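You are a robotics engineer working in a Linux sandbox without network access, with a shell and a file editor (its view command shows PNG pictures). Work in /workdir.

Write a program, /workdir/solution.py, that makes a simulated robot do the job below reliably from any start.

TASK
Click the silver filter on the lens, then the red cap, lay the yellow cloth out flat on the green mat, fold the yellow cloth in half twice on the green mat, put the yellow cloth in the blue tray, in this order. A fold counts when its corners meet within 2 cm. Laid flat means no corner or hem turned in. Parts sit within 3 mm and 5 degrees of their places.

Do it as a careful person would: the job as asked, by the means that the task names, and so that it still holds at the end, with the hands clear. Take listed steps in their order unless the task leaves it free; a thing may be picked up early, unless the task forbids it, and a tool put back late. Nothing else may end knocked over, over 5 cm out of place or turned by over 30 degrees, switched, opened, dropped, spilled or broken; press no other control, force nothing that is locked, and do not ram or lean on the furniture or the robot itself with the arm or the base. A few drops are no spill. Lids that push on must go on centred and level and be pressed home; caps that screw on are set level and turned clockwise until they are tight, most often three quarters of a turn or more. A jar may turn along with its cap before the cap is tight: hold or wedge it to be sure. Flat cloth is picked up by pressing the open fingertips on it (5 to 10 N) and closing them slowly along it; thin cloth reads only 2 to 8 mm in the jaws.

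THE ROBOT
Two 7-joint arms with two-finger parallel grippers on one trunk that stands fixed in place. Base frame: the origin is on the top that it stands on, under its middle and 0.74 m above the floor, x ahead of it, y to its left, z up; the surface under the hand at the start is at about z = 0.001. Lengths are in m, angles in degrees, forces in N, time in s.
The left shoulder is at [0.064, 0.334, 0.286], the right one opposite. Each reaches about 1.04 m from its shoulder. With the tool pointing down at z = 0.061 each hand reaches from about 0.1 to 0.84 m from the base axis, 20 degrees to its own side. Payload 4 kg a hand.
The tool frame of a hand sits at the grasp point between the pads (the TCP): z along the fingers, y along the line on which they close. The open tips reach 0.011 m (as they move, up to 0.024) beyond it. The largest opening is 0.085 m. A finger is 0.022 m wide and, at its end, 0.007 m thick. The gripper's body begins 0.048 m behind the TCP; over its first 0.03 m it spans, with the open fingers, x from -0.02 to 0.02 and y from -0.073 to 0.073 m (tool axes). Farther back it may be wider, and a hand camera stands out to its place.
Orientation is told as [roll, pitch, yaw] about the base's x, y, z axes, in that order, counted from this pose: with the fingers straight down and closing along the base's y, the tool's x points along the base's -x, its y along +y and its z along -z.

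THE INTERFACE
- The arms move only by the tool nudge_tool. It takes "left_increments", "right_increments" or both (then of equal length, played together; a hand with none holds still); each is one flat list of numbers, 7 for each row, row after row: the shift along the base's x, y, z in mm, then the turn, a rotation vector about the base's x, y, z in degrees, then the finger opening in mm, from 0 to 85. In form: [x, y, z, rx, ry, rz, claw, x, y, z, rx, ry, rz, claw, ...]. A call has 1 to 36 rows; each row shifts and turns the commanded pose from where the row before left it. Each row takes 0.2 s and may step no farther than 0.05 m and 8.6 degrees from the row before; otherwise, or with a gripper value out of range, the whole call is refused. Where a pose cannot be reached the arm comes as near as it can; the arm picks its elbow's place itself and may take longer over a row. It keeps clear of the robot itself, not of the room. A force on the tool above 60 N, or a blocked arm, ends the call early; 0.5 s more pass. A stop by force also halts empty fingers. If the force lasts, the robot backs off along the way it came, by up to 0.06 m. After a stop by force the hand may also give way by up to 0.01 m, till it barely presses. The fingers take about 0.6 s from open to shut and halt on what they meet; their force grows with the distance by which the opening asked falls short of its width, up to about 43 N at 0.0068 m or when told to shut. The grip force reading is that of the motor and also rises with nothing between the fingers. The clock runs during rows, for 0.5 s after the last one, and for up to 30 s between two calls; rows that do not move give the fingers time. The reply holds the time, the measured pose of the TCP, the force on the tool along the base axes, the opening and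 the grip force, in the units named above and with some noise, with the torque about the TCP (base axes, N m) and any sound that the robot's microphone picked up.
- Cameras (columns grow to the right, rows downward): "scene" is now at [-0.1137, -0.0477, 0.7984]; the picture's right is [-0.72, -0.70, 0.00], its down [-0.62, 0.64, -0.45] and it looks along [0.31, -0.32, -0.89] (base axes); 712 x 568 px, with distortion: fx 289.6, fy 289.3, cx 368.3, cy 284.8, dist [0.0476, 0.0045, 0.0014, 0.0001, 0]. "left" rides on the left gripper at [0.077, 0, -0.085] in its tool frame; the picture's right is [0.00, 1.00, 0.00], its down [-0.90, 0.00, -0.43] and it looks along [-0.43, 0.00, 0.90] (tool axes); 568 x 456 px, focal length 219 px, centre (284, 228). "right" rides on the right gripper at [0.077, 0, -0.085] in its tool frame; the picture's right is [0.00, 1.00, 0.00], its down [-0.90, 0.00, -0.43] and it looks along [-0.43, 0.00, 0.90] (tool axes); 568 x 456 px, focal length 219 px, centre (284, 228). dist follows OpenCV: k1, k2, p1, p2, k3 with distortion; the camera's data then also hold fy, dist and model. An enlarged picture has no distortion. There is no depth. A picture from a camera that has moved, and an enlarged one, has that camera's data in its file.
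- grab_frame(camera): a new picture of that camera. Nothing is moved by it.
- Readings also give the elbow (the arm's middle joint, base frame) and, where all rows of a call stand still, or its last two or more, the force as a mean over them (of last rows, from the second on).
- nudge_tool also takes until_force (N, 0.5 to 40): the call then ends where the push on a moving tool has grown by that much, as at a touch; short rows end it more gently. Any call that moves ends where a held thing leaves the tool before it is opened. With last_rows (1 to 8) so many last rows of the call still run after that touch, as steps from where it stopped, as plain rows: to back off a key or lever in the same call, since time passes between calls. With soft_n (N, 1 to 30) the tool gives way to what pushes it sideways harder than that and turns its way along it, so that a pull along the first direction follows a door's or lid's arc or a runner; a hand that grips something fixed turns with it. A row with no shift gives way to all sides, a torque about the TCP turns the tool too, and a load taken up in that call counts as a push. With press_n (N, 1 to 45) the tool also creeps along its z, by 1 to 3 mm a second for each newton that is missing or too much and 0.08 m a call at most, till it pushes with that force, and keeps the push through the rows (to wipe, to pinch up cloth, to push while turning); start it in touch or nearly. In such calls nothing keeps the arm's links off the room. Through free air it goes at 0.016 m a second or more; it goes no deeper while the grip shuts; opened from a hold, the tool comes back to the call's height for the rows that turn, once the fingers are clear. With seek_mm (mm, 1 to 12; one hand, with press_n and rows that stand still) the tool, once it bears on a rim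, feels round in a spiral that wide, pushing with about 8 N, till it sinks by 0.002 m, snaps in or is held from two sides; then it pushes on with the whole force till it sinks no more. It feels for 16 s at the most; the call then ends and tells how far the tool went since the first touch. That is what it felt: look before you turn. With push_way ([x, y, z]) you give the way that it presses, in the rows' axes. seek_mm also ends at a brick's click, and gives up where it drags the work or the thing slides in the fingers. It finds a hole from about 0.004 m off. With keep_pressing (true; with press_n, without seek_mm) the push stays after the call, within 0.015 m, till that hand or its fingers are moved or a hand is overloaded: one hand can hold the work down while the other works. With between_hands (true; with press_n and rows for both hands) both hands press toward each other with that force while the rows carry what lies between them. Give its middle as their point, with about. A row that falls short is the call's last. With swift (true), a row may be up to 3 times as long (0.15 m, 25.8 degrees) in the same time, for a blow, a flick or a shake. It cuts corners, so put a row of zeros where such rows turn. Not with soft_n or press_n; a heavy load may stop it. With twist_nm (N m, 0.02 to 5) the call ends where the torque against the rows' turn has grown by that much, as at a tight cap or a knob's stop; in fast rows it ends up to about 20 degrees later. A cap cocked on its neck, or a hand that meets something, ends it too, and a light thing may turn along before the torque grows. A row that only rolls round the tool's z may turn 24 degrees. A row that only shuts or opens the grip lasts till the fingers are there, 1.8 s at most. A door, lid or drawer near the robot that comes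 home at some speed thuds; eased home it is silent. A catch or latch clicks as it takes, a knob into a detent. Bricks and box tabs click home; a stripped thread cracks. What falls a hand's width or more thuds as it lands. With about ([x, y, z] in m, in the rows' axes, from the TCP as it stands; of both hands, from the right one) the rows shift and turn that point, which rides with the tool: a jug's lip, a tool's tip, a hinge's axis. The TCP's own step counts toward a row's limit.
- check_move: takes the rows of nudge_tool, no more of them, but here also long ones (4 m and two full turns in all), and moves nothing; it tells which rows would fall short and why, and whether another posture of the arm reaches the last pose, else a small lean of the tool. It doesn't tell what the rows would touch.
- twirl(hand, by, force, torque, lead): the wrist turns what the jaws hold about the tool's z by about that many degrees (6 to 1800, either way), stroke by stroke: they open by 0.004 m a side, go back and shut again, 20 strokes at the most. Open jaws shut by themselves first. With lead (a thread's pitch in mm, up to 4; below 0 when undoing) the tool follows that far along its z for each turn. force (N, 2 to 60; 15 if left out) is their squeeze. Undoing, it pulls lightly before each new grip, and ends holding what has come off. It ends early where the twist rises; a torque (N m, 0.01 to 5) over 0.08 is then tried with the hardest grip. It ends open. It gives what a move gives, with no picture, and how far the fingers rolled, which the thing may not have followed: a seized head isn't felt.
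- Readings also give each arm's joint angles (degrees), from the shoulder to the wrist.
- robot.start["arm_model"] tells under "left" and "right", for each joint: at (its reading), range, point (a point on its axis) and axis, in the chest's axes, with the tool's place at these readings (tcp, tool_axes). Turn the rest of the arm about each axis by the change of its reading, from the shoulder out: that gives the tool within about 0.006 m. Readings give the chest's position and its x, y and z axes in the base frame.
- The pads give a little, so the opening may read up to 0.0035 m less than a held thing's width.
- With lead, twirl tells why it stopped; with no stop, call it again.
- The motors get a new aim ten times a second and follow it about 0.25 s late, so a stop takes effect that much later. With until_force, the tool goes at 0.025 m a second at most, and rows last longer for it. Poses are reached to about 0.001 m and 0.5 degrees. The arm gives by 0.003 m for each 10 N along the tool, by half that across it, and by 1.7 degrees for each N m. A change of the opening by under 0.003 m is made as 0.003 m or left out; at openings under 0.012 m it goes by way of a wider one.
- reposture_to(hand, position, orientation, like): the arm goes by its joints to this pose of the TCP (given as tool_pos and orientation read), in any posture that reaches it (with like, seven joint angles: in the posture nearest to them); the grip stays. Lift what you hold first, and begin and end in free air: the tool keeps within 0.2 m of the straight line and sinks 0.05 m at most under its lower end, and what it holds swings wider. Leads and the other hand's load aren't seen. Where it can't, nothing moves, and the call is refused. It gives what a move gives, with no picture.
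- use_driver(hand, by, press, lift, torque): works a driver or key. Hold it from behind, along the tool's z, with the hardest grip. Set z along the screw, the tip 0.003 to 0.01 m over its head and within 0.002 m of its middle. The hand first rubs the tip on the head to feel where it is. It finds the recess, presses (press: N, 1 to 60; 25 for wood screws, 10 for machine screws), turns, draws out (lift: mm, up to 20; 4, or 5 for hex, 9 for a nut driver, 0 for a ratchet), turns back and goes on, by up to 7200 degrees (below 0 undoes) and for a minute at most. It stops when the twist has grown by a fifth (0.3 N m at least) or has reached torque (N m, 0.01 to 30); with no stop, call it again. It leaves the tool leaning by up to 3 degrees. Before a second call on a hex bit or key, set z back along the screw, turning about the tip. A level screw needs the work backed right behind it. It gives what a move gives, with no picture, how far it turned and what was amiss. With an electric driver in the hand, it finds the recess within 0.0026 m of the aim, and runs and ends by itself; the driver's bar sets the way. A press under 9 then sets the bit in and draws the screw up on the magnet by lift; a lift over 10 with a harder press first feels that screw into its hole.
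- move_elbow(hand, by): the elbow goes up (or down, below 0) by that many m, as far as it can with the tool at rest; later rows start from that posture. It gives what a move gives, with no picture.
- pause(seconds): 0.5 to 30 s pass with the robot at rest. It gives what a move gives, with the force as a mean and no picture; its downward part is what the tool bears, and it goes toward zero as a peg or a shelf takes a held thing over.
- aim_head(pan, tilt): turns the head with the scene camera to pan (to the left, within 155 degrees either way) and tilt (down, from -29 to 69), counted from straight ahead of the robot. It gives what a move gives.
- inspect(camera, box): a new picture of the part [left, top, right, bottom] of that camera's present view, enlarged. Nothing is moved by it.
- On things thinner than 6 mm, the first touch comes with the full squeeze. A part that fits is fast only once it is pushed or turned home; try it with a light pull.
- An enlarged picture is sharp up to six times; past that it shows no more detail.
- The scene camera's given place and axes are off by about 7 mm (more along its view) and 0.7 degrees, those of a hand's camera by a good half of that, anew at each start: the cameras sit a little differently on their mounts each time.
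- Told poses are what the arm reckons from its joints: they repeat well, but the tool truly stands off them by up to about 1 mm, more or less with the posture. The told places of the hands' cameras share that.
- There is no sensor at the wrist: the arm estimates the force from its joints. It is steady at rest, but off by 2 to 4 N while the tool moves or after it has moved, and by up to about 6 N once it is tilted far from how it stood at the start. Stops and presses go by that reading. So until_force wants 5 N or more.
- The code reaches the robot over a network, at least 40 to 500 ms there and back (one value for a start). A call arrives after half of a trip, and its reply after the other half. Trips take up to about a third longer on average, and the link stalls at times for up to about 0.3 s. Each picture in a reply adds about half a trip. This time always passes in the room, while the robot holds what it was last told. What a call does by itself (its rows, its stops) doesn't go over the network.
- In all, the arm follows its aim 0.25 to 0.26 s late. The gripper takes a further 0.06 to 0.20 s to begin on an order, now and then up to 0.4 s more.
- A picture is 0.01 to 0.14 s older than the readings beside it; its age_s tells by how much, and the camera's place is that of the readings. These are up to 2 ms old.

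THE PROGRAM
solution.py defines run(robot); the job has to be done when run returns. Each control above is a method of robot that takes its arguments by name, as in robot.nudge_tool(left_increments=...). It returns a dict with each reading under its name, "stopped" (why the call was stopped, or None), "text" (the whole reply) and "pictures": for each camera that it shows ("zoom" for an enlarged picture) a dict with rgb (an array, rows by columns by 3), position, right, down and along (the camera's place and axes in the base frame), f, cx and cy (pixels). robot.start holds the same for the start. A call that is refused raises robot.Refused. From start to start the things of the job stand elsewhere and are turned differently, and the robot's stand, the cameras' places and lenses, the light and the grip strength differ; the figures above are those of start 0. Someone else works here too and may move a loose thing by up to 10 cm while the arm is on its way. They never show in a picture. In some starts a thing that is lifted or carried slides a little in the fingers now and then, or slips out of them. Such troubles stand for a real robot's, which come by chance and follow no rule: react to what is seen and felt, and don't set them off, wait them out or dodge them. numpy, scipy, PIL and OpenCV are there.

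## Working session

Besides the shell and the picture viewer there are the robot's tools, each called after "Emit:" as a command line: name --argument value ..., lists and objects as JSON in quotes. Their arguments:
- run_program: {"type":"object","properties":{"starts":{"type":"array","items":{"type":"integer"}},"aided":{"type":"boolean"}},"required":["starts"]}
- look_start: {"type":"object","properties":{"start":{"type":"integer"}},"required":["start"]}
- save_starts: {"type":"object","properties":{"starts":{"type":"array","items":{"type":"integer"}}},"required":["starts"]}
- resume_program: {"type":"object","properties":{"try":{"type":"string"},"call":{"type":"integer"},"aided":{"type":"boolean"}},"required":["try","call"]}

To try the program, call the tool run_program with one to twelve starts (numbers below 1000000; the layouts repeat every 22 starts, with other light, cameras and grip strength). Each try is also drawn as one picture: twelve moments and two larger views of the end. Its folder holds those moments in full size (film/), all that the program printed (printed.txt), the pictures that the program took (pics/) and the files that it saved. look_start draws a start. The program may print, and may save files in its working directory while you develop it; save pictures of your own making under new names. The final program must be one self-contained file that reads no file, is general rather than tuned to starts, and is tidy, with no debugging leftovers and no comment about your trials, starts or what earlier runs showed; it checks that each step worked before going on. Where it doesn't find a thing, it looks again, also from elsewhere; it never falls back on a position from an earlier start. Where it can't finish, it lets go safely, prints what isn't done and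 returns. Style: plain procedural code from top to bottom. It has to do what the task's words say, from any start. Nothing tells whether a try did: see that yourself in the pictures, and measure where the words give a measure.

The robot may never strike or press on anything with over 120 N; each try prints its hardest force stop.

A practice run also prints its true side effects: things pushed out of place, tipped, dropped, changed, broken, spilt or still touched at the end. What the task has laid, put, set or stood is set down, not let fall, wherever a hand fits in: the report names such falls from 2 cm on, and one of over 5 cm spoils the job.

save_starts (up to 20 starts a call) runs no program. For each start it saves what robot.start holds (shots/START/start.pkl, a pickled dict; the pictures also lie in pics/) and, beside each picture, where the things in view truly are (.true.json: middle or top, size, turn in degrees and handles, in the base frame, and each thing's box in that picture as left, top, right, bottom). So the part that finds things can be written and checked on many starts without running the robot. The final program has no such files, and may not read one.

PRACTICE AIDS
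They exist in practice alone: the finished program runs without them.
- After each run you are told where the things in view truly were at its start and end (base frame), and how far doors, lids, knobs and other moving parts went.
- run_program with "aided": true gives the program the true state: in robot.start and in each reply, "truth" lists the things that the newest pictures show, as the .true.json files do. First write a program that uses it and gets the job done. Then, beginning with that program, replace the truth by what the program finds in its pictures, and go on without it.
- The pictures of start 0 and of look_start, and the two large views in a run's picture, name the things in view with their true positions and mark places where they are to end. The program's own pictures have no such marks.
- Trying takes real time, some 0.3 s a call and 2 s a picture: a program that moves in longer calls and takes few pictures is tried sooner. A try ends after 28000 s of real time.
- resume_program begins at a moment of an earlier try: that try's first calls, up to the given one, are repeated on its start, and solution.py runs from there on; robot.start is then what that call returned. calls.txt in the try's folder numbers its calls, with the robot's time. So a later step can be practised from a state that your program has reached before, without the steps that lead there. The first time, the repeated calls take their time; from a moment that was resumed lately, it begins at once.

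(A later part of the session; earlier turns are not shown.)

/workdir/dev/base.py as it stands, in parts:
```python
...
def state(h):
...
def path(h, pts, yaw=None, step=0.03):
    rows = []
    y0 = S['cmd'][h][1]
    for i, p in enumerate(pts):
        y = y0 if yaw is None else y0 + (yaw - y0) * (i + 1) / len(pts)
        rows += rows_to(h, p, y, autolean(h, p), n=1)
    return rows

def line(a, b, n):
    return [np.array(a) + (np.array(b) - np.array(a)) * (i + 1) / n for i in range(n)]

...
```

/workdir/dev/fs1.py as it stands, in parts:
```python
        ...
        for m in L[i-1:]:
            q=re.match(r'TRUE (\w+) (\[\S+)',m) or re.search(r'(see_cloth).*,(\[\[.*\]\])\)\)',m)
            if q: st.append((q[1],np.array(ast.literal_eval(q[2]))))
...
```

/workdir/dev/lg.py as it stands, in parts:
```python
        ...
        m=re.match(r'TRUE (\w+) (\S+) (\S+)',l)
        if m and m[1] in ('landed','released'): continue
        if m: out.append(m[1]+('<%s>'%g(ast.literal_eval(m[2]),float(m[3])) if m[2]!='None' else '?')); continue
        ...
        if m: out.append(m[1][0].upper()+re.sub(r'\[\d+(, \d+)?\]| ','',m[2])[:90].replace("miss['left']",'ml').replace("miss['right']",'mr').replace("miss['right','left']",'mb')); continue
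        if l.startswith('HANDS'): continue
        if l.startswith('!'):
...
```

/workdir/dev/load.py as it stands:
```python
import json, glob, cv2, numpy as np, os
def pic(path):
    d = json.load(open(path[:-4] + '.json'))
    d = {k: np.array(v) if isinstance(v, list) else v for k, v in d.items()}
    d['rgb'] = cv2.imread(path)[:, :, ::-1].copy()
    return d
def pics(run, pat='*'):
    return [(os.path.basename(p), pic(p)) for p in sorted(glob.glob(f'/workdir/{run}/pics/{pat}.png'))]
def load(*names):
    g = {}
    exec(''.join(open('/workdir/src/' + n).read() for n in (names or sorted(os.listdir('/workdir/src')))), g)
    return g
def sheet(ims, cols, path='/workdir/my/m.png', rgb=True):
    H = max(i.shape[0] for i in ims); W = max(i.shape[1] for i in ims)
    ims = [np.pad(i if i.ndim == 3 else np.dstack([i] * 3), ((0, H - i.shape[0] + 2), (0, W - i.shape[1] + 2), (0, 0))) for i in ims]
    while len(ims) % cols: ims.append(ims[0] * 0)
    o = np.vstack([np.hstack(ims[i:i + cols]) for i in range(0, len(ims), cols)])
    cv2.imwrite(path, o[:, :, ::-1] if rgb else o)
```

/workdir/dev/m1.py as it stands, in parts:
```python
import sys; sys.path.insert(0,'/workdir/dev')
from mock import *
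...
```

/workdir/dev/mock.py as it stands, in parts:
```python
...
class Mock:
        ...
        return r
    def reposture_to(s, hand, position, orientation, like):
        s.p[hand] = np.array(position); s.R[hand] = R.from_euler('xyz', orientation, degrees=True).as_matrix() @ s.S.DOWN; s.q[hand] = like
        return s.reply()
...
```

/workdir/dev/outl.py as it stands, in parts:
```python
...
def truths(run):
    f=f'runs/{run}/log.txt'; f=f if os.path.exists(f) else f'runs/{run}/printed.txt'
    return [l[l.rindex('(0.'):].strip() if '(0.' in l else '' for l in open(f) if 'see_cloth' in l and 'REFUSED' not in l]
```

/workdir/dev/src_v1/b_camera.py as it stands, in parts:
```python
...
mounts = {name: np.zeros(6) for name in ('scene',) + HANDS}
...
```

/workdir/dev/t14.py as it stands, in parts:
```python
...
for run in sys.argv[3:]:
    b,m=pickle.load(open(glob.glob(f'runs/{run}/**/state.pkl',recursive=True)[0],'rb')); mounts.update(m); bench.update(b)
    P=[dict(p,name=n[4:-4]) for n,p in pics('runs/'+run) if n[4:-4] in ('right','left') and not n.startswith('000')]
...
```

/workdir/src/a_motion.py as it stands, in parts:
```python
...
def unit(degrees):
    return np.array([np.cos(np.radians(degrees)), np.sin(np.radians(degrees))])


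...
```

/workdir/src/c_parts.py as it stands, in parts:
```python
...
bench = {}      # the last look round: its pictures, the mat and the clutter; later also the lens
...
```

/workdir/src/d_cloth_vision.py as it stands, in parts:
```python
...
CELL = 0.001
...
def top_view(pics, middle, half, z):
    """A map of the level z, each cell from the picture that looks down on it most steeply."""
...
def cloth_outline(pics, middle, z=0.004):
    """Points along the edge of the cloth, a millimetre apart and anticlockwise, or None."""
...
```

Emit:
run_program --starts '[0,2,3,4,5,6,10,11,12,13]' --aided true

```text
start 0: the program ran to its end; ended at 522 s after 170 calls; force stops 0; side effects: lens cloth is still touched; picture: runs/104_start0/film.png
truly, at the start (base frame, m): zoom lens middle [0.356, -0.072, 0.033], turned 12.0 degrees; silver filter middle [0.258, -0.094, 0.011], turned -125.0 degrees; red cap middle [0.036, -0.14, 0.008], turned 4.0 degrees; yellow cloth middle [0.236, -0.431, 0.012], its own corners [[0.076, -0.447, 0.014], [0.157, -0.63, 0.003], [0.346, -0.377, 0.003], [0.374, -0.277, 0.01]], 43% lying open; green mat top [0.228, -0.43, 0.002], turned 90.0 degrees; lens tray top [0.14, -0.83, 0.004], turned -93.0 degrees; dust blower middle [0.568, -0.37, 0.063], turned 90.0 degrees; white stock carton middle [0.558, -0.6, 0.038], turned -84.0 degrees; dusting brush middle [0.548, -0.481, 0.004], turned -65.0 degrees; white stock carton middle [0.57, -0.678, 0.038], turned -93.0 degrees; white stock carton middle [0.563, -0.24, 0.03], turned -86.0 degrees; white stock carton middle [0.558, -0.756, 0.038], turned -88.0 degrees
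truly, at the end (base frame, m): zoom lens middle [0.356, -0.072, 0.033], turned 12.0 degrees; silver filter middle [0.258, -0.094, 0.011], turned -125.0 degrees; red cap middle [0.036, -0.14, 0.008], turned 4.0 degrees; yellow cloth middle [0.149, -0.341, 0.017], its own corners [[0.198, -0.312, 0.003], [0.138, -0.223, 0.017], [0.164, -0.341, 0.018], [0.179, -0.491, 0.017]], 22% lying open; green mat top [0.228, -0.43, 0.002], turned 90.0 degrees; lens tray top [0.14, -0.83, 0.004], turned -93.0 degrees; wiring chart middle [0.517, 0.315, 0.133], turned -90.0 degrees; dust blower middle [0.568, -0.37, 0.063], turned 90.0 degrees; dusting brush middle [0.548, -0.481, 0.004], turned -65.0 degrees; white stock carton middle [0.558, -0.6, 0.038], turned -84.0 degrees; white stock carton middle [0.563, -0.24, 0.03], turned -86.0 degrees; blue patch plug middle [0.138, 0.095, 0.008], turned -25.0 degrees; green patch plug middle [0.103, 0.12, 0.008], turned -25.0 degrees

start 2: the program ran to its end; ended at 480 s after 141 calls; force stops 0; side effects: none; picture: runs/104_start2/film.png
truly, at the start (base frame, m): zoom lens middle [0.224, -0.127, 0.033], turned 80.0 degrees; silver filter middle [0.352, -0.07, 0.011], turned 91.0 degrees; red cap middle [0.133, -0.03, 0.007], turned -67.0 degrees; yellow cloth middle [0.205, -0.415, 0.012], its own corners [[0.057, -0.475, 0.016], [0.184, -0.629, 0.003], [0.297, -0.334, 0.003], [0.296, -0.23, 0.011]], 43% lying open; green mat top [0.228, -0.43, 0.002], turned 90.0 degrees; lens tray top [0.195, -0.834, 0.004], turned -86.0 degrees; white stock carton middle [0.558, -0.6, 0.038], turned -84.0 degrees; white stock carton middle [0.57, -0.678, 0.038], turned -93.0 degrees; white stock carton middle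 [0.558, -0.756, 0.038], turned -88.0 degrees; dusting brush middle [0.548, -0.481, 0.004], turned -65.0 degrees; white stock carton middle [0.57, -0.834, 0.038], turned -99.0 degrees; dust blower middle [0.568, -0.37, 0.063], turned 90.0 degrees; white stock carton middle [0.563, -0.24, 0.03], turned -86.0 degrees
truly, at the end (base frame, m): zoom lens middle [0.224, -0.127, 0.033], turned 80.0 degrees; silver filter middle [0.352, -0.07, 0.011], turned 91.0 degrees; red cap middle [0.133, -0.03, 0.007], turned -67.0 degrees; yellow cloth middle [0.269, -0.869, 0.02], its own corners [[0.1, -0.77, 0.006], [0.109, -0.792, 0.005], [0.323, -0.902, 0.01], [0.306, -0.954, 0.001]], 30% lying open; green mat top [0.228, -0.43, 0.002], turned 90.0 degrees; lens tray top [0.195, -0.834, 0.004], turned -86.0 degrees; wiring chart middle [0.517, 0.315, 0.133], turned -90.0 degrees; blue tray middle [0.195, -0.834, 0.014], turned -86.0 degrees; white stock carton middle [0.558, -0.756, 0.038], turned -88.0 degrees; white stock carton middle [0.57, -0.678, 0.038], turned -93.0 degrees; blue patch plug middle [0.138, 0.095, 0.008], turned -25.0 degrees; white stock carton middle [0.558, -0.6, 0.038], turned -84.0 degrees; green patch plug middle [0.103, 0.12, 0.008], turned -25.0 degrees

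start 3: the program ran to its end; ended at 475 s after 138 calls; force stops 0; side effects: none; picture: runs/104_start3/film.png
truly, at the start (base frame, m): zoom lens middle [0.227, -0.059, 0.033], turned -151.0 degrees; silver filter middle [0.128, -0.099, 0.011], turned 117.0 degrees; red cap middle [0.02, -0.126, 0.007], turned 120.0 degrees; yellow cloth middle [0.238, -0.47, 0.012], its own corners [[0.097, -0.547, 0.015], [0.243, -0.685, 0.003], [0.319, -0.378, 0.003], [0.306, -0.275, 0.01]], 43% lying open; green mat top [0.228, -0.43, 0.002], turned 90.0 degrees; lens tray top [0.145, -0.835, 0.004], turned -87.0 degrees; white stock carton middle [0.558, -0.6, 0.038], turned -84.0 degrees; dusting brush middle [0.548, -0.481, 0.004], turned -65.0 degrees; dust blower middle [0.568, -0.37, 0.063], turned 90.0 degrees; white stock carton middle [0.57, -0.678, 0.038], turned -93.0 degrees; white stock carton middle [0.563, -0.24, 0.03], turned -86.0 degrees; white stock carton middle [0.558, -0.756, 0.038], turned -88.0 degrees
truly, at the end (base frame, m): zoom lens middle [0.227, -0.059, 0.033], turned -151.0 degrees; silver filter middle [0.128, -0.099, 0.011], turned 117.0 degrees; red cap middle [0.02, -0.126, 0.007], turned 120.0 degrees; yellow cloth middle [0.233, -0.85, 0.018], its own corners [[0.057, -0.754, 0.005], [0.288, -0.928, 0.016], [0.432, -0.807, 0.004], [0.167, -0.973, 0.001]], 45% lying open; green mat top [0.228, -0.43, 0.002], turned 90.0 degrees; lens tray top [0.145, -0.835, 0.004], turned -87.0 degrees; wiring chart middle [0.517, 0.315, 0.133], turned -90.0 degrees; blue tray middle [0.145, -0.835, 0.014], turned -87.0 degrees; white stock carton middle [0.558, -0.756, 0.038], turned -88.0 degrees; blue patch plug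 middle [0.138, 0.095, 0.008], turned -25.0 degrees; white stock carton middle [0.57, -0.678, 0.038], turned -93.0 degrees; white stock carton middle [0.558, -0.6, 0.038], turned -84.0 degrees; green patch plug middle [0.103, 0.12, 0.008], turned -25.0 degrees

start 4: the program ran to its end; ended at 535 s after 166 calls; force stops 0; side effects: none; picture: runs/104_start4/film.png
truly, at the start (base frame, m): zoom lens middle [0.031, -0.12, 0.033], turned -42.0 degrees; silver filter middle [0.328, -0.086, 0.011], turned -64.0 degrees; red cap middle [0.101, -0.037, 0.007], turned -78.0 degrees; yellow cloth middle [0.281, -0.451, 0.012], its own corners [[0.162, -0.557, 0.015], [0.334, -0.659, 0.003], [0.341, -0.345, 0.003], [0.305, -0.246, 0.011]], 42% lying open; green mat top [0.228, -0.43, 0.002], turned 90.0 degrees; lens tray top [0.108, -0.834, 0.004], turned -89.0 degrees; white stock carton middle [0.558, -0.6, 0.038], turned -84.0 degrees; dust blower middle [0.568, -0.37, 0.063], turned 90.0 degrees; dusting brush middle [0.548, -0.481, 0.004], turned -65.0 degrees; white stock carton middle [0.57, -0.678, 0.038], turned -93.0 degrees; white stock carton middle [0.563, -0.24, 0.03], turned -86.0 degrees; white stock carton middle [0.558, -0.756, 0.038], turned -88.0 degrees; wiring chart middle [0.517, 0.315, 0.133], turned -90.0 degrees
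truly, at the end (base frame, m): zoom lens middle [0.031, -0.12, 0.033], turned -42.0 degrees; silver filter middle [0.328, -0.086, 0.011], turned -64.0 degrees; red cap middle [0.101, -0.037, 0.007], turned -78.0 degrees; yellow cloth middle [0.156, -0.774, 0.018], its own corners [[0.162, -0.824, 0.005], [0.037, -0.938, 0.005], [0.34, -0.8, 0.009], [0.219, -0.718, 0.037]], 46% lying open; green mat top [0.228, -0.43, 0.002], turned 90.0 degrees; lens tray top [0.108, -0.834, 0.004], turned -89.0 degrees; wiring chart middle [0.517, 0.315, 0.133], turned -90.0 degrees; blue tray middle [0.108, -0.834, 0.014], turned -89.0 degrees; white stock carton middle [0.558, -0.756, 0.038], turned -88.0 degrees; white stock carton middle [0.57, -0.678, 0.038], turned -93.0 degrees; blue patch plug middle [0.138, 0.095, 0.008], turned -25.0 degrees; white stock carton middle [0.558, -0.6, 0.038], turned -84.0 degrees; green patch plug middle [0.103, 0.12, 0.008], turned -25.0 degrees

start 5: the program ran to its end; ended at 526 s after 158 calls; force stops 0; side effects: none; picture: runs/104_start5/film.png
truly, at the start (base frame, m): zoom lens middle [0.299, -0.083, 0.033], turned -56.0 degrees; silver filter middle [0.148, -0.071, 0.011], turned -176.0 degrees; red cap middle [0.052, -0.103, 0.007], turned 61.0 degrees; yellow cloth middle [0.249, -0.392, 0.012], its own corners [[0.138, -0.507, 0.015], [0.318, -0.596, 0.003], [0.3, -0.281, 0.003], [0.255, -0.186, 0.01]], 42% lying open; green mat top [0.228, -0.43, 0.002], turned 90.0 degrees; lens tray top [0.142, -0.843, 0.004], turned -88.0 degrees; white stock carton middle [0.558, -0.6, 0.038], turned -84.0 degrees; dusting brush middle [0.549, -0.481, 0.004], turned -65.0 degrees; white stock carton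 middle [0.57, -0.678, 0.038], turned -93.0 degrees; dust blower middle [0.568, -0.37, 0.063], turned 90.0 degrees; white stock carton middle [0.558, -0.756, 0.038], turned -88.0 degrees; white stock carton middle [0.563, -0.24, 0.03], turned -86.0 degrees; white stock carton middle [0.57, -0.834, 0.038], turned -99.0 degrees; wiring chart middle [0.517, 0.315, 0.133], turned -90.0 degrees
truly, at the end (base frame, m): zoom lens middle [0.299, -0.083, 0.033], turned -56.0 degrees; silver filter middle [0.148, -0.071, 0.011], turned -176.0 degrees; red cap middle [0.052, -0.103, 0.007], turned 61.0 degrees; yellow cloth middle [0.252, -0.349, 0.004], its own corners [[0.175, -0.539, 0.003], [0.417, -0.51, 0.003], [0.4, -0.165, 0.003], [0.175, -0.19, 0.008]], 81% lying open; green mat top [0.228, -0.43, 0.002], turned 90.0 degrees; wiring chart middle [0.517, 0.315, 0.133], turned -90.0 degrees; dust blower middle [0.568, -0.37, 0.063], turned 90.0 degrees; dusting brush middle [0.549, -0.481, 0.004], turned -65.0 degrees; white stock carton middle [0.558, -0.6, 0.038], turned -84.0 degrees; white stock carton middle [0.563, -0.24, 0.03], turned -86.0 degrees; blue patch plug middle [0.138, 0.095, 0.008], turned -25.0 degrees; green patch plug middle [0.103, 0.12, 0.008], turned -25.0 degrees

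start 6: the program ran to its end; ended at 446 s after 143 calls; force stops 0; side effects: none; picture: runs/104_start6/film.png
truly, at the start (base frame, m): zoom lens middle [0.15, -0.025, 0.033], turned -154.0 degrees; silver filter middle [0.165, -0.125, 0.011], turned -53.0 degrees; red cap middle [0.01, -0.111, 0.007], turned 166.0 degrees; yellow cloth middle [0.193, -0.4, 0.012], its own corners [[0.049, -0.47, 0.015], [0.188, -0.614, 0.003], [0.277, -0.311, 0.003], [0.269, -0.208, 0.011]], 43% lying open; green mat top [0.228, -0.43, 0.002], turned 90.0 degrees; lens tray top [0.104, -0.839, 0.004], turned -91.0 degrees; white stock carton middle [0.558, -0.6, 0.038], turned -84.0 degrees; dusting brush middle [0.549, -0.481, 0.004], turned -65.0 degrees; white stock carton middle [0.57, -0.678, 0.038], turned -93.0 degrees; dust blower middle [0.568, -0.37, 0.063], turned 90.0 degrees; white stock carton middle [0.558, -0.756, 0.038], turned -88.0 degrees; white stock carton middle [0.563, -0.24, 0.03], turned -86.0 degrees; white stock carton middle [0.57, -0.834, 0.038], turned -99.0 degrees
truly, at the end (base frame, m): zoom lens middle [0.15, -0.025, 0.033], turned -154.0 degrees; silver filter middle [0.165, -0.125, 0.011], turned -53.0 degrees; red cap middle [0.01, -0.111, 0.007], turned 166.0 degrees; yellow cloth middle [0.205, -0.84, 0.021], its own corners [[0.192, -0.825, 0.016], [0.031, -0.738, 0.005], [0.143, -0.899, 0.005], [0.358, -0.767, 0.001]], 36% lying open; green mat top [0.228, -0.43, 0.002], turned 90.0 degrees; lens tray top [0.104, -0.839, 0.004], turned -91.0 degrees; wiring chart middle [0.517, 0.315, 0.133], turned -90.0 degrees; blue tray middle [0.104, -0.839, 0.014], turned -91.0 degrees; white stock carton middle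 [0.558, -0.756, 0.038], turned -88.0 degrees; blue patch plug middle [0.138, 0.095, 0.008], turned -25.0 degrees; white stock carton middle [0.57, -0.678, 0.038], turned -93.0 degrees; white stock carton middle [0.558, -0.6, 0.038], turned -84.0 degrees; green patch plug middle [0.103, 0.12, 0.008], turned -25.0 degrees

start 10: the program ran to its end; ended at 444 s after 136 calls; force stops 0; side effects: none; picture: runs/104_start10/film.png
truly, at the start (base frame, m): zoom lens middle [0.255, -0.07, 0.033], turned -179.0 degrees; silver filter middle [0.011, -0.098, 0.012], turned 156.0 degrees; red cap middle [0.167, 0.002, 0.007], turned 136.0 degrees; yellow cloth middle [0.239, -0.358, 0.012], its own corners [[0.098, -0.435, 0.015], [0.244, -0.572, 0.003], [0.32, -0.267, 0.003], [0.307, -0.163, 0.01]], 43% lying open; green mat top [0.228, -0.38, 0.002], turned 90.0 degrees; lens tray top [0.137, -0.777, 0.004], turned -89.0 degrees; white stock carton middle [0.558, -0.55, 0.038], turned -84.0 degrees; dusting brush middle [0.549, -0.431, 0.004], turned -65.0 degrees; dust blower middle [0.568, -0.32, 0.063], turned 90.0 degrees; white stock carton middle [0.57, -0.628, 0.038], turned -93.0 degrees; white stock carton middle [0.558, -0.706, 0.038], turned -88.0 degrees; white stock carton middle [0.563, -0.19, 0.03], turned -86.0 degrees; white stock carton middle [0.57, -0.784, 0.038], turned -99.0 degrees
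truly, at the end (base frame, m): zoom lens middle [0.255, -0.07, 0.033], turned -179.0 degrees; silver filter middle [0.011, -0.098, 0.012], turned 156.0 degrees; red cap middle [0.167, 0.002, 0.007], turned 136.0 degrees; yellow cloth middle [0.206, -0.814, 0.019], its own corners [[0.082, -0.715, 0.005], [0.048, -0.696, 0.005], [0.249, -0.815, 0.024], [0.3, -0.775, 0.007]], 34% lying open; green mat top [0.228, -0.38, 0.002], turned 90.0 degrees; lens tray top [0.137, -0.777, 0.004], turned -89.0 degrees; wiring chart middle [0.517, 0.365, 0.133], turned -90.0 degrees; blue tray middle [0.137, -0.777, 0.014], turned -89.0 degrees; blue patch plug middle [0.138, 0.145, 0.008], turned -25.0 degrees; green patch plug middle [0.103, 0.17, 0.008], turned -25.0 degrees; white stock carton middle [0.558, -0.706, 0.038], turned -88.0 degrees; white stock carton middle [0.57, -0.628, 0.038], turned -93.0 degrees; white stock carton middle [0.558, -0.55, 0.038], turned -84.0 degrees

start 11: the program ran to its end; ended at 402 s after 132 calls; force stops 0; side effects: none; picture: runs/104_start11/film.png
truly, at the start (base frame, m): zoom lens middle [0.29, -0.135, 0.033], turned 160.0 degrees; silver filter middle [0.143, -0.12, 0.011], turned -12.0 degrees; red cap middle [0.167, 0.017, 0.007], turned 60.0 degrees; yellow cloth middle [0.202, -0.45, 0.012], its own corners [[0.063, -0.529, 0.015], [0.211, -0.664, 0.003], [0.282, -0.356, 0.003], [0.266, -0.253, 0.011]], 43% lying open; green mat top [0.228, -0.43, 0.002], turned 90.0 degrees; lens tray top [0.16, -0.837, 0.004], turned -90.0 degrees; white stock carton middle [0.558, -0.6, 0.038], turned -84.0 degrees; white stock carton middle [0.57, -0.678, 0.038], turned -93.0 degrees; dusting brush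 middle [0.548, -0.481, 0.004], turned -65.0 degrees; dust blower middle [0.568, -0.37, 0.063], turned 90.0 degrees; white stock carton middle [0.558, -0.756, 0.038], turned -88.0 degrees; white stock carton middle [0.563, -0.24, 0.03], turned -86.0 degrees; white stock carton middle [0.57, -0.834, 0.038], turned -99.0 degrees
truly, at the end (base frame, m): zoom lens middle [0.29, -0.135, 0.033], turned 160.0 degrees; silver filter middle [0.143, -0.12, 0.011], turned -12.0 degrees; red cap middle [0.167, 0.017, 0.007], turned 60.0 degrees; yellow cloth middle [0.196, -0.871, 0.019], its own corners [[0.052, -0.803, 0.005], [0.057, -0.757, 0.005], [0.233, -0.878, 0.005], [0.298, -0.952, 0.033]], 27% lying open; green mat top [0.228, -0.43, 0.002], turned 90.0 degrees; lens tray top [0.16, -0.837, 0.004], turned -90.0 degrees; wiring chart middle [0.517, 0.315, 0.133], turned -90.0 degrees; blue tray middle [0.16, -0.837, 0.014], turned -90.0 degrees; white stock carton middle [0.558, -0.756, 0.038], turned -88.0 degrees; blue patch plug middle [0.138, 0.095, 0.008], turned -25.0 degrees; white stock carton middle [0.57, -0.678, 0.038], turned -93.0 degrees; white stock carton middle [0.558, -0.6, 0.038], turned -84.0 degrees; green patch plug middle [0.103, 0.12, 0.008], turned -25.0 degrees

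start 12: the program ran to its end; ended at 406 s after 137 calls; force stops 0; side effects: none; picture: runs/104_start12/film.png
truly, at the start (base frame, m): zoom lens middle [0.211, -0.022, 0.033], turned 90.0 degrees; silver filter middle [0.109, 0.015, 0.011], turned 164.0 degrees; red cap middle [0.03, -0.094, 0.008], turned -167.0 degrees; yellow cloth middle [0.247, -0.365, 0.012], its own corners [[0.101, -0.431, 0.015], [0.237, -0.579, 0.003], [0.334, -0.279, 0.003], [0.328, -0.175, 0.011]], 43% lying open; green mat top [0.228, -0.38, 0.002], turned 90.0 degrees; lens tray top [0.116, -0.776, 0.004], turned -92.0 degrees; white stock carton middle [0.558, -0.55, 0.038], turned -84.0 degrees; white stock carton middle [0.57, -0.628, 0.038], turned -93.0 degrees; white stock carton middle [0.558, -0.706, 0.038], turned -88.0 degrees; white stock carton middle [0.563, -0.19, 0.03], turned -86.0 degrees; dusting brush middle [0.548, -0.431, 0.004], turned -65.0 degrees; dust blower middle [0.568, -0.32, 0.063], turned 90.0 degrees; white stock carton middle [0.57, -0.784, 0.038], turned -99.0 degrees
truly, at the end (base frame, m): zoom lens middle [0.211, -0.022, 0.033], turned 90.0 degrees; silver filter middle [0.109, 0.015, 0.011], turned 164.0 degrees; red cap middle [0.03, -0.094, 0.008], turned -167.0 degrees; yellow cloth middle [0.188, -0.802, 0.019], its own corners [[0.028, -0.71, 0.005], [0.021, -0.73, 0.009], [0.256, -0.947, 0.012], [0.274, -0.916, 0.001]], 31% lying open; green mat top [0.228, -0.38, 0.002], turned 90.0 degrees; lens tray top [0.116, -0.776, 0.004], turned -92.0 degrees; wiring chart middle [0.517, 0.365, 0.133], turned -90.0 degrees; blue tray middle [0.116, -0.776, 0.014], turned -92.0 degrees; blue patch plug middle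 [0.138, 0.145, 0.008], turned -25.0 degrees; green patch plug middle [0.103, 0.17, 0.008], turned -25.0 degrees; white stock carton middle [0.558, -0.706, 0.038], turned -88.0 degrees; white stock carton middle [0.57, -0.628, 0.038], turned -93.0 degrees; white stock carton middle [0.558, -0.55, 0.038], turned -84.0 degrees

start 13: the program ran to its end; ended at 527 s after 162 calls; force stops 0; side effects: none; picture: runs/104_start13/film.png
truly, at the start (base frame, m): zoom lens middle [0.218, -0.102, 0.033], turned -106.0 degrees; silver filter middle [0.383, -0.082, 0.011], turned 40.0 degrees; red cap middle [0.118, -0.02, 0.007], turned -52.0 degrees; yellow cloth middle [0.237, -0.42, 0.012], its own corners [[0.108, -0.515, 0.015], [0.271, -0.631, 0.003], [0.306, -0.319, 0.003], [0.278, -0.217, 0.011]], 43% lying open; green mat top [0.228, -0.43, 0.002], turned 90.0 degrees; lens tray top [0.142, -0.832, 0.004], turned -95.0 degrees; white stock carton middle [0.558, -0.6, 0.038], turned -84.0 degrees; white stock carton middle [0.57, -0.678, 0.038], turned -93.0 degrees; dusting brush middle [0.549, -0.481, 0.004], turned -65.0 degrees; white stock carton middle [0.558, -0.756, 0.038], turned -88.0 degrees; dust blower middle [0.568, -0.37, 0.063], turned 90.0 degrees; white stock carton middle [0.563, -0.24, 0.03], turned -86.0 degrees; white stock carton middle [0.57, -0.834, 0.038], turned -99.0 degrees
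truly, at the end (base frame, m): zoom lens middle [0.218, -0.102, 0.033], turned -106.0 degrees; silver filter middle [0.383, -0.082, 0.011], turned 40.0 degrees; red cap middle [0.118, -0.02, 0.007], turned -52.0 degrees; yellow cloth middle [0.244, -0.399, 0.009], its own corners [[0.193, -0.241, 0.025], [0.109, -0.494, 0.023], [0.315, -0.553, 0.027], [0.407, -0.251, 0.003]], 65% lying open; green mat top [0.228, -0.43, 0.002], turned 90.0 degrees; lens tray top [0.142, -0.832, 0.004], turned -95.0 degrees; wiring chart middle [0.517, 0.315, 0.133], turned -90.0 degrees; dust blower middle [0.568, -0.37, 0.063], turned 90.0 degrees; dusting brush middle [0.549, -0.481, 0.004], turned -65.0 degrees; white stock carton middle [0.558, -0.6, 0.038], turned -84.0 degrees; white stock carton middle [0.563, -0.24, 0.03], turned -86.0 degrees; blue patch plug middle [0.138, 0.095, 0.008], turned -25.0 degrees; green patch plug middle [0.103, 0.12, 0.008], turned -25.0 degrees
```

```bash
cd /workdir; sed -i "s/^        if l.startswith('HANDS'): continue/        if l.startswith(('HANDS','TRUE [')): continue/; s/m\[1\] in ('landed','released')/m[1] in ('landed','released','pinched','hanging','laid','down')/" dev/lg.py; python3 dev/lg.py 104; for s in 2 3 10 11 12; do echo $s; grep -E "TRUE [a-z]|HANDS|see_cloth" runs/104_start$s/log.txt | tail -8 | cut -c1-150; done
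```

```text
0| #24:0.44 D #50:0.90 L #72:1.00 {{mid}} {fold1_mid [(293,-521,91,0,0),(289,-218,91,0,0)] [24, 24]} #92:0.53<9/10> F #120:0.30<209/209> DmlmlmlTROUBLE420thefingersdidnotcatchthecloth[([0.454,-0.308 #147:0.30<205/205> D :0.23<271/271> {LIMIT} end<271/271>
2| #24:0.43 D #46:0.83 L #68:1.01 {{v2}} {fold1_v2 [(428,-514,270,0,0),(428,-259,270,0,0)] [27, 36]} #92:0.52<12/15> F #120:0.27<53/54> I {1 lies_in_tray False} end<276/276>
3| #26:0.43 D #48:0.79 L #70:1.01 {{v2}} {fold1_v2 [(429,-493,270,0,0),(430,-240,270,0,0)] [28, 32]} #94:0.52<7/15> F {TROUBLE 373 the cloth is not where it should be } #121:0.23<58/58> I {1 lies_in_tray False} end<>
4| #24:0.42 D #46:0.72 D #72:0.78 L #96:1.01 {{mid}} {fold1_mid [(296,-515,91,0,0),(293,-222,91,0,0)] [29, 26]} #116:0.52<8/8> F #148:0.28<204/204> I {1 lies_in_tray False} end<169/169>
5| #24:0.44 D !{4 (right ): held thing left tool} {TROUBLE 103 the cloth has slipped from the fingers } #43:0.42 Dmr !{6 (right ): held thing left tool} {TROUBLE 173 the cloth has slipped from the fingers } #66:0.40 D #87:0.44 D #109:0.88 L #131:0.95 Dmr :0.84 {LIMIT} end<>
6| #24:0.42 D #50:0.84 L #73:0.97 {{mid}} {fold1_mid [(285,-519,89,0,0),(290,-217,89,0,0)] [29, 29]} #93:0.52<13/20> F #125:0.23<44/47> I {1 lies_in_tray False} end<>
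10| #24:0.43 D #50:0.78 L #73:0.98 {{mid}} {fold1_mid [(290,-484,90,0,0),(289,-184,90,0,0)] [26, 26]} #93:0.53<9/9> F {TROUBLE 338 the cloth is not where it should be } #119:0.26<69/69> I {1 lies_in_tray False} end<>
11| #24:0.42 D #46:0.84 L #67:0.98 {{mid}} {fold1_mid [(287,-543,89,0,0),(295,-242,89,0,0)] [24, 24]} #87:0.52<8/8> F #115:0.27<64/66> I {1 lies_in_tray False} end<310/311>
12| #24:0.43 D #50:0.83 L #73:1.00 {{mid}} {fold1_mid [(283,-487,90,0,0),(283,-183,90,0,0)] [28, 36]} #93:0.52<10/11> F {TROUBLE 310 the cloth is not where it should be } #120:0.27<58/58> I {1 lies_in_tray False} end<328/328>
13| #24:0.42 D #46:0.70 D #68:0.67 D #90:0.66 DmrmrmrTROUBLE339thefingersdidnotcatchthecloth[([0.389,-0. #117:0.64 D #139:0.59 D :0.66 {LIMIT} end<>
2
  327 see_cloth #92 (a0.525,[175,348,183,353],(0.5,[[289,-562,3],[288,-560,14],[284,-211,13],[296,-208,3]]))
  TRUE pinched [[289,-562,3],[288,-560,14],[296,-240,19],[300,-241,3]] 0.46
  TRUE hanging [[270,-194,13],[271,-236,19],[293,-210,356],[297,-209,340]] 0.06
  TRUE laid [[280,-203,5],[277,-215,3],[296,-415,153],[301,-420,138]] 0.32
  TRUE down [[280,-200,5],[277,-211,3],[285,-266,26],[287,-267,9]] 0.27
  HANDS [[296,-269],[432,-283],[276,-229],[441,-247],[105,995]] [([0.296, -0.269, 0.01, 356, 0, -3], 0.0044, 27.0), ([0.432, -0.283, 0.01, 176, -5, -5
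  419 see_cloth #120 (a0.272,[183,165,162,202],(0.27,[[273,-193,5],[273,-205,3],[284,-245,18],[291,-242,6]]))
  TRUE end [[100,-770,6],[109,-792,5],[323,-902,10],[306,-954,1]] 0.3
3
  158 see_cloth #48 (a0.792,[325,352,253,316],(0.77,[[142,-518,3],[453,-494,3],[378,-149,4],[188,-176,13]]))
  236 see_cloth #70 (a1.015,[342,354,344,354],(0.99,[[113,-546,3],[459,-537,5],[459,-193,6],[112,-190,3]]))
  327 see_cloth #94 (a0.525,[174,358,177,353],(0.5,[[281,-548,3],[288,-547,17],[278,-200,10],[282,-194,3]]))
  TRUE pinched [[281,-548,3],[288,-547,17],[287,-228,15],[288,-228,3]] 0.47
  TRUE hanging [[266,-187,9],[287,-222,14],[281,-194,350],[283,-194,337]] 0.06
  TRUE laid [[271,-202,10],[298,-252,3],[296,-402,148],[298,-404,135]] 0.28
  414 see_cloth #121 (a0.235,[166,123,191,162],(0.24,[[270,-201,8],[298,-252,3],[290,-227,25],[294,-236,8]]))
  TRUE end [[57,-754,5],[288,-928,16],[432,-807,4],[167,-973,1]] 0.45
10
  167 see_cloth #50 (a0.788,[288,351,253,315],(0.76,[[172,-493,3],[445,-449,3],[355,-106,4],[176,-165,19]]))
  239 see_cloth #73 (a0.980,[341,351,340,349],(0.94,[[119,-512,4],[460,-503,4],[460,-160,3],[120,-163,3]]))
  292 see_cloth #93 (a0.531,[176,362,178,362],(0.51,[[281,-513,10],[280,-504,8],[280,-153,7],[281,-162,10]]))
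  TRUE pinched [[282,-512,10],[280,-504,8],[283,-186,3],[287,-185,31]] 0.48
  TRUE hanging [[264,-153,13],[271,-154,11],[280,-153,339],[284,-155,367]] 0.05
  TRUE laid [[269,-173,6],[275,-144,4],[290,-361,139],[293,-358,167]] 0.3
  378 see_cloth #119 (a0.263,[172,119,198,200],(0.26,[[264,-172,3],[276,-145,4],[288,-213,8],[288,-200,32]]))
  TRUE end [[82,-715,5],[48,-696,5],[249,-815,24],[300,-775,7]] 0.34
11
  269 see_cloth #87 (a0.524,[176,362,177,360],(0.52,[[276,-569,13],[276,-561,9],[282,-210,6],[283,-217,8]]))
  TRUE pinched [[275,-564,13],[277,-560,8],[285,-244,4],[288,-243,33]] 0.47
  TRUE hanging [[270,-227,15],[271,-193,15],[282,-211,339],[282,-212,368]] 0.05
  TRUE laid [[263,-212,3],[274,-199,5],[289,-419,136],[288,-413,164]] 0.33
  TRUE down [[263,-212,3],[274,-198,5],[268,-276,12],[271,-274,41]] 0.26
  HANDS [[290,-277],[422,-286],[270,-239],[441,-250],[66,998]] [([0.29, -0.277, 0.011, 358, -1, -5], 0.0037, 7.7), ([0.422, -0.286, 0.01, 172, -5, -5]
  353 see_cloth #115 (a0.272,[178,156,186,183],(0.27,[[261,-197,3],[273,-184,4],[270,-248,8],[270,-247,26]]))
  TRUE end [[52,-803,5],[57,-757,5],[233,-878,5],[298,-952,33]] 0.27
12
  153 see_cloth #50 (a0.835,[312,357,274,315],(0.82,[[143,-492,3],[455,-454,3],[383,-104,4],[181,-153,10]]))
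  220 see_cloth #73 (a1.007,[344,352,347,356],(0.98,[[116,-516,9],[459,-505,6],[461,-159,8],[111,-160,3]]))
  269 see_cloth #93 (a0.529,[179,362,177,363],(0.52,[[278,-513,13],[280,-503,8],[277,-150,3],[275,-156,4]]))
  TRUE pinched [[277,-509,8],[280,-503,5],[280,-185,4],[280,-183,33]] 0.47
  TRUE hanging [[250,-157,13],[261,-152,12],[276,-153,340],[278,-154,370]] 0.05
  TRUE laid [[254,-167,3],[285,-132,3],[288,-361,139],[289,-356,168]] 0.34
  349 see_cloth #120 (a0.277,[179,132,192,181],(0.28,[[254,-167,3],[276,-144,4],[281,-202,6],[282,-185,25]]))
  TRUE end [[28,-710,5],[21,-730,9],[256,-947,12],[274,-916,1]] 0.31
```

```bash
cd /workdir; cat > dev/t7.py <<'E'
import sys; sys.path.insert(0,'/workdir/dev')
from load import *
import pickle,re,ast
g=load(); globals().update(g)
ims=[]
for run in sys.argv[3:]:
    run,*rng=run.split(':')
    st=glob.glob(f'runs/{run}/**/state.pkl',recursive=True)
    b,m=pickle.load(open(st[0],'rb')); mounts.update(m); bench.update(b)
    info=[]
    for l in open(f'runs/{run}/log.txt'):
        if 'see_cloth' in l:
            q=re.search(r',(\[\[.*\]\])\)\)',l); info.append([ast.literal_eval(q[1]) if q else [],[]])
        q=re.match(r'\s+\w+ (\[\(.*?\)\])',l)
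        if q and info: info[-1][1]+=ast.literal_eval(q[1])
    P=[dict(p,name=n[4:-4]) for n,p in pics('runs/'+run) if n[4:-4] in ('right','left') and not n.startswith('000')]
    P=[p for p in P if p['position'][2]>0.3 and abs(p['position'][0]-0.3)<0.02]
    mine=[]
    for a,c in zip(P,P[1:]):
        if abs(a['position'][1]-b['lane']-0.125)<0.02 and abs(c['position'][1]-b['lane']+0.095)<0.02:
            pts,v=top_view([a,c],(0.28,b['lane']),0.26,0.004); v=v.astype(np.uint8).copy()
            O=cloth_outline([a,c],(0.3,b['lane']))
            px=lambda p: tuple(np.int32((np.array(p[:2])-pts[0,0,:2])/CELL+0.5))
            if len(mine)<len(info):
                C,Q=info[len(mine)]
                for k,p in enumerate(C): cv2.circle(v,px(np.array(p)/1000),6,[(255,0,0),(255,0,255),(0,0,255),(0,255,255)][k],-1)
                for q in Q: p=np.array(q[:2])/1000; d=0.02*unit(q[2]+90); cv2.line(v,px(p-d),px(p+d),(0,0,0),4)
            v=cv2.resize(v[::-1,20:-10],None,fx=float(sys.argv[2]),fy=float(sys.argv[2]),interpolation=cv2.INTER_AREA)
            cv2.putText(v,run[:3]+' '+run[9:]+' r%d'%len(mine),(3,14),0,0.45,(255,255,255)); mine.append(v)
    ims+=mine[slice(*map(int,rng))] if rng else mine
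sheet(ims,int(sys.argv[1]))
E
python3 dev/t7.py 7 0.46 104_start13 103_start16:1:6 103_start1:1:6 104_start5:1:6 102_start21:1:7
```

```text
(no output)
```

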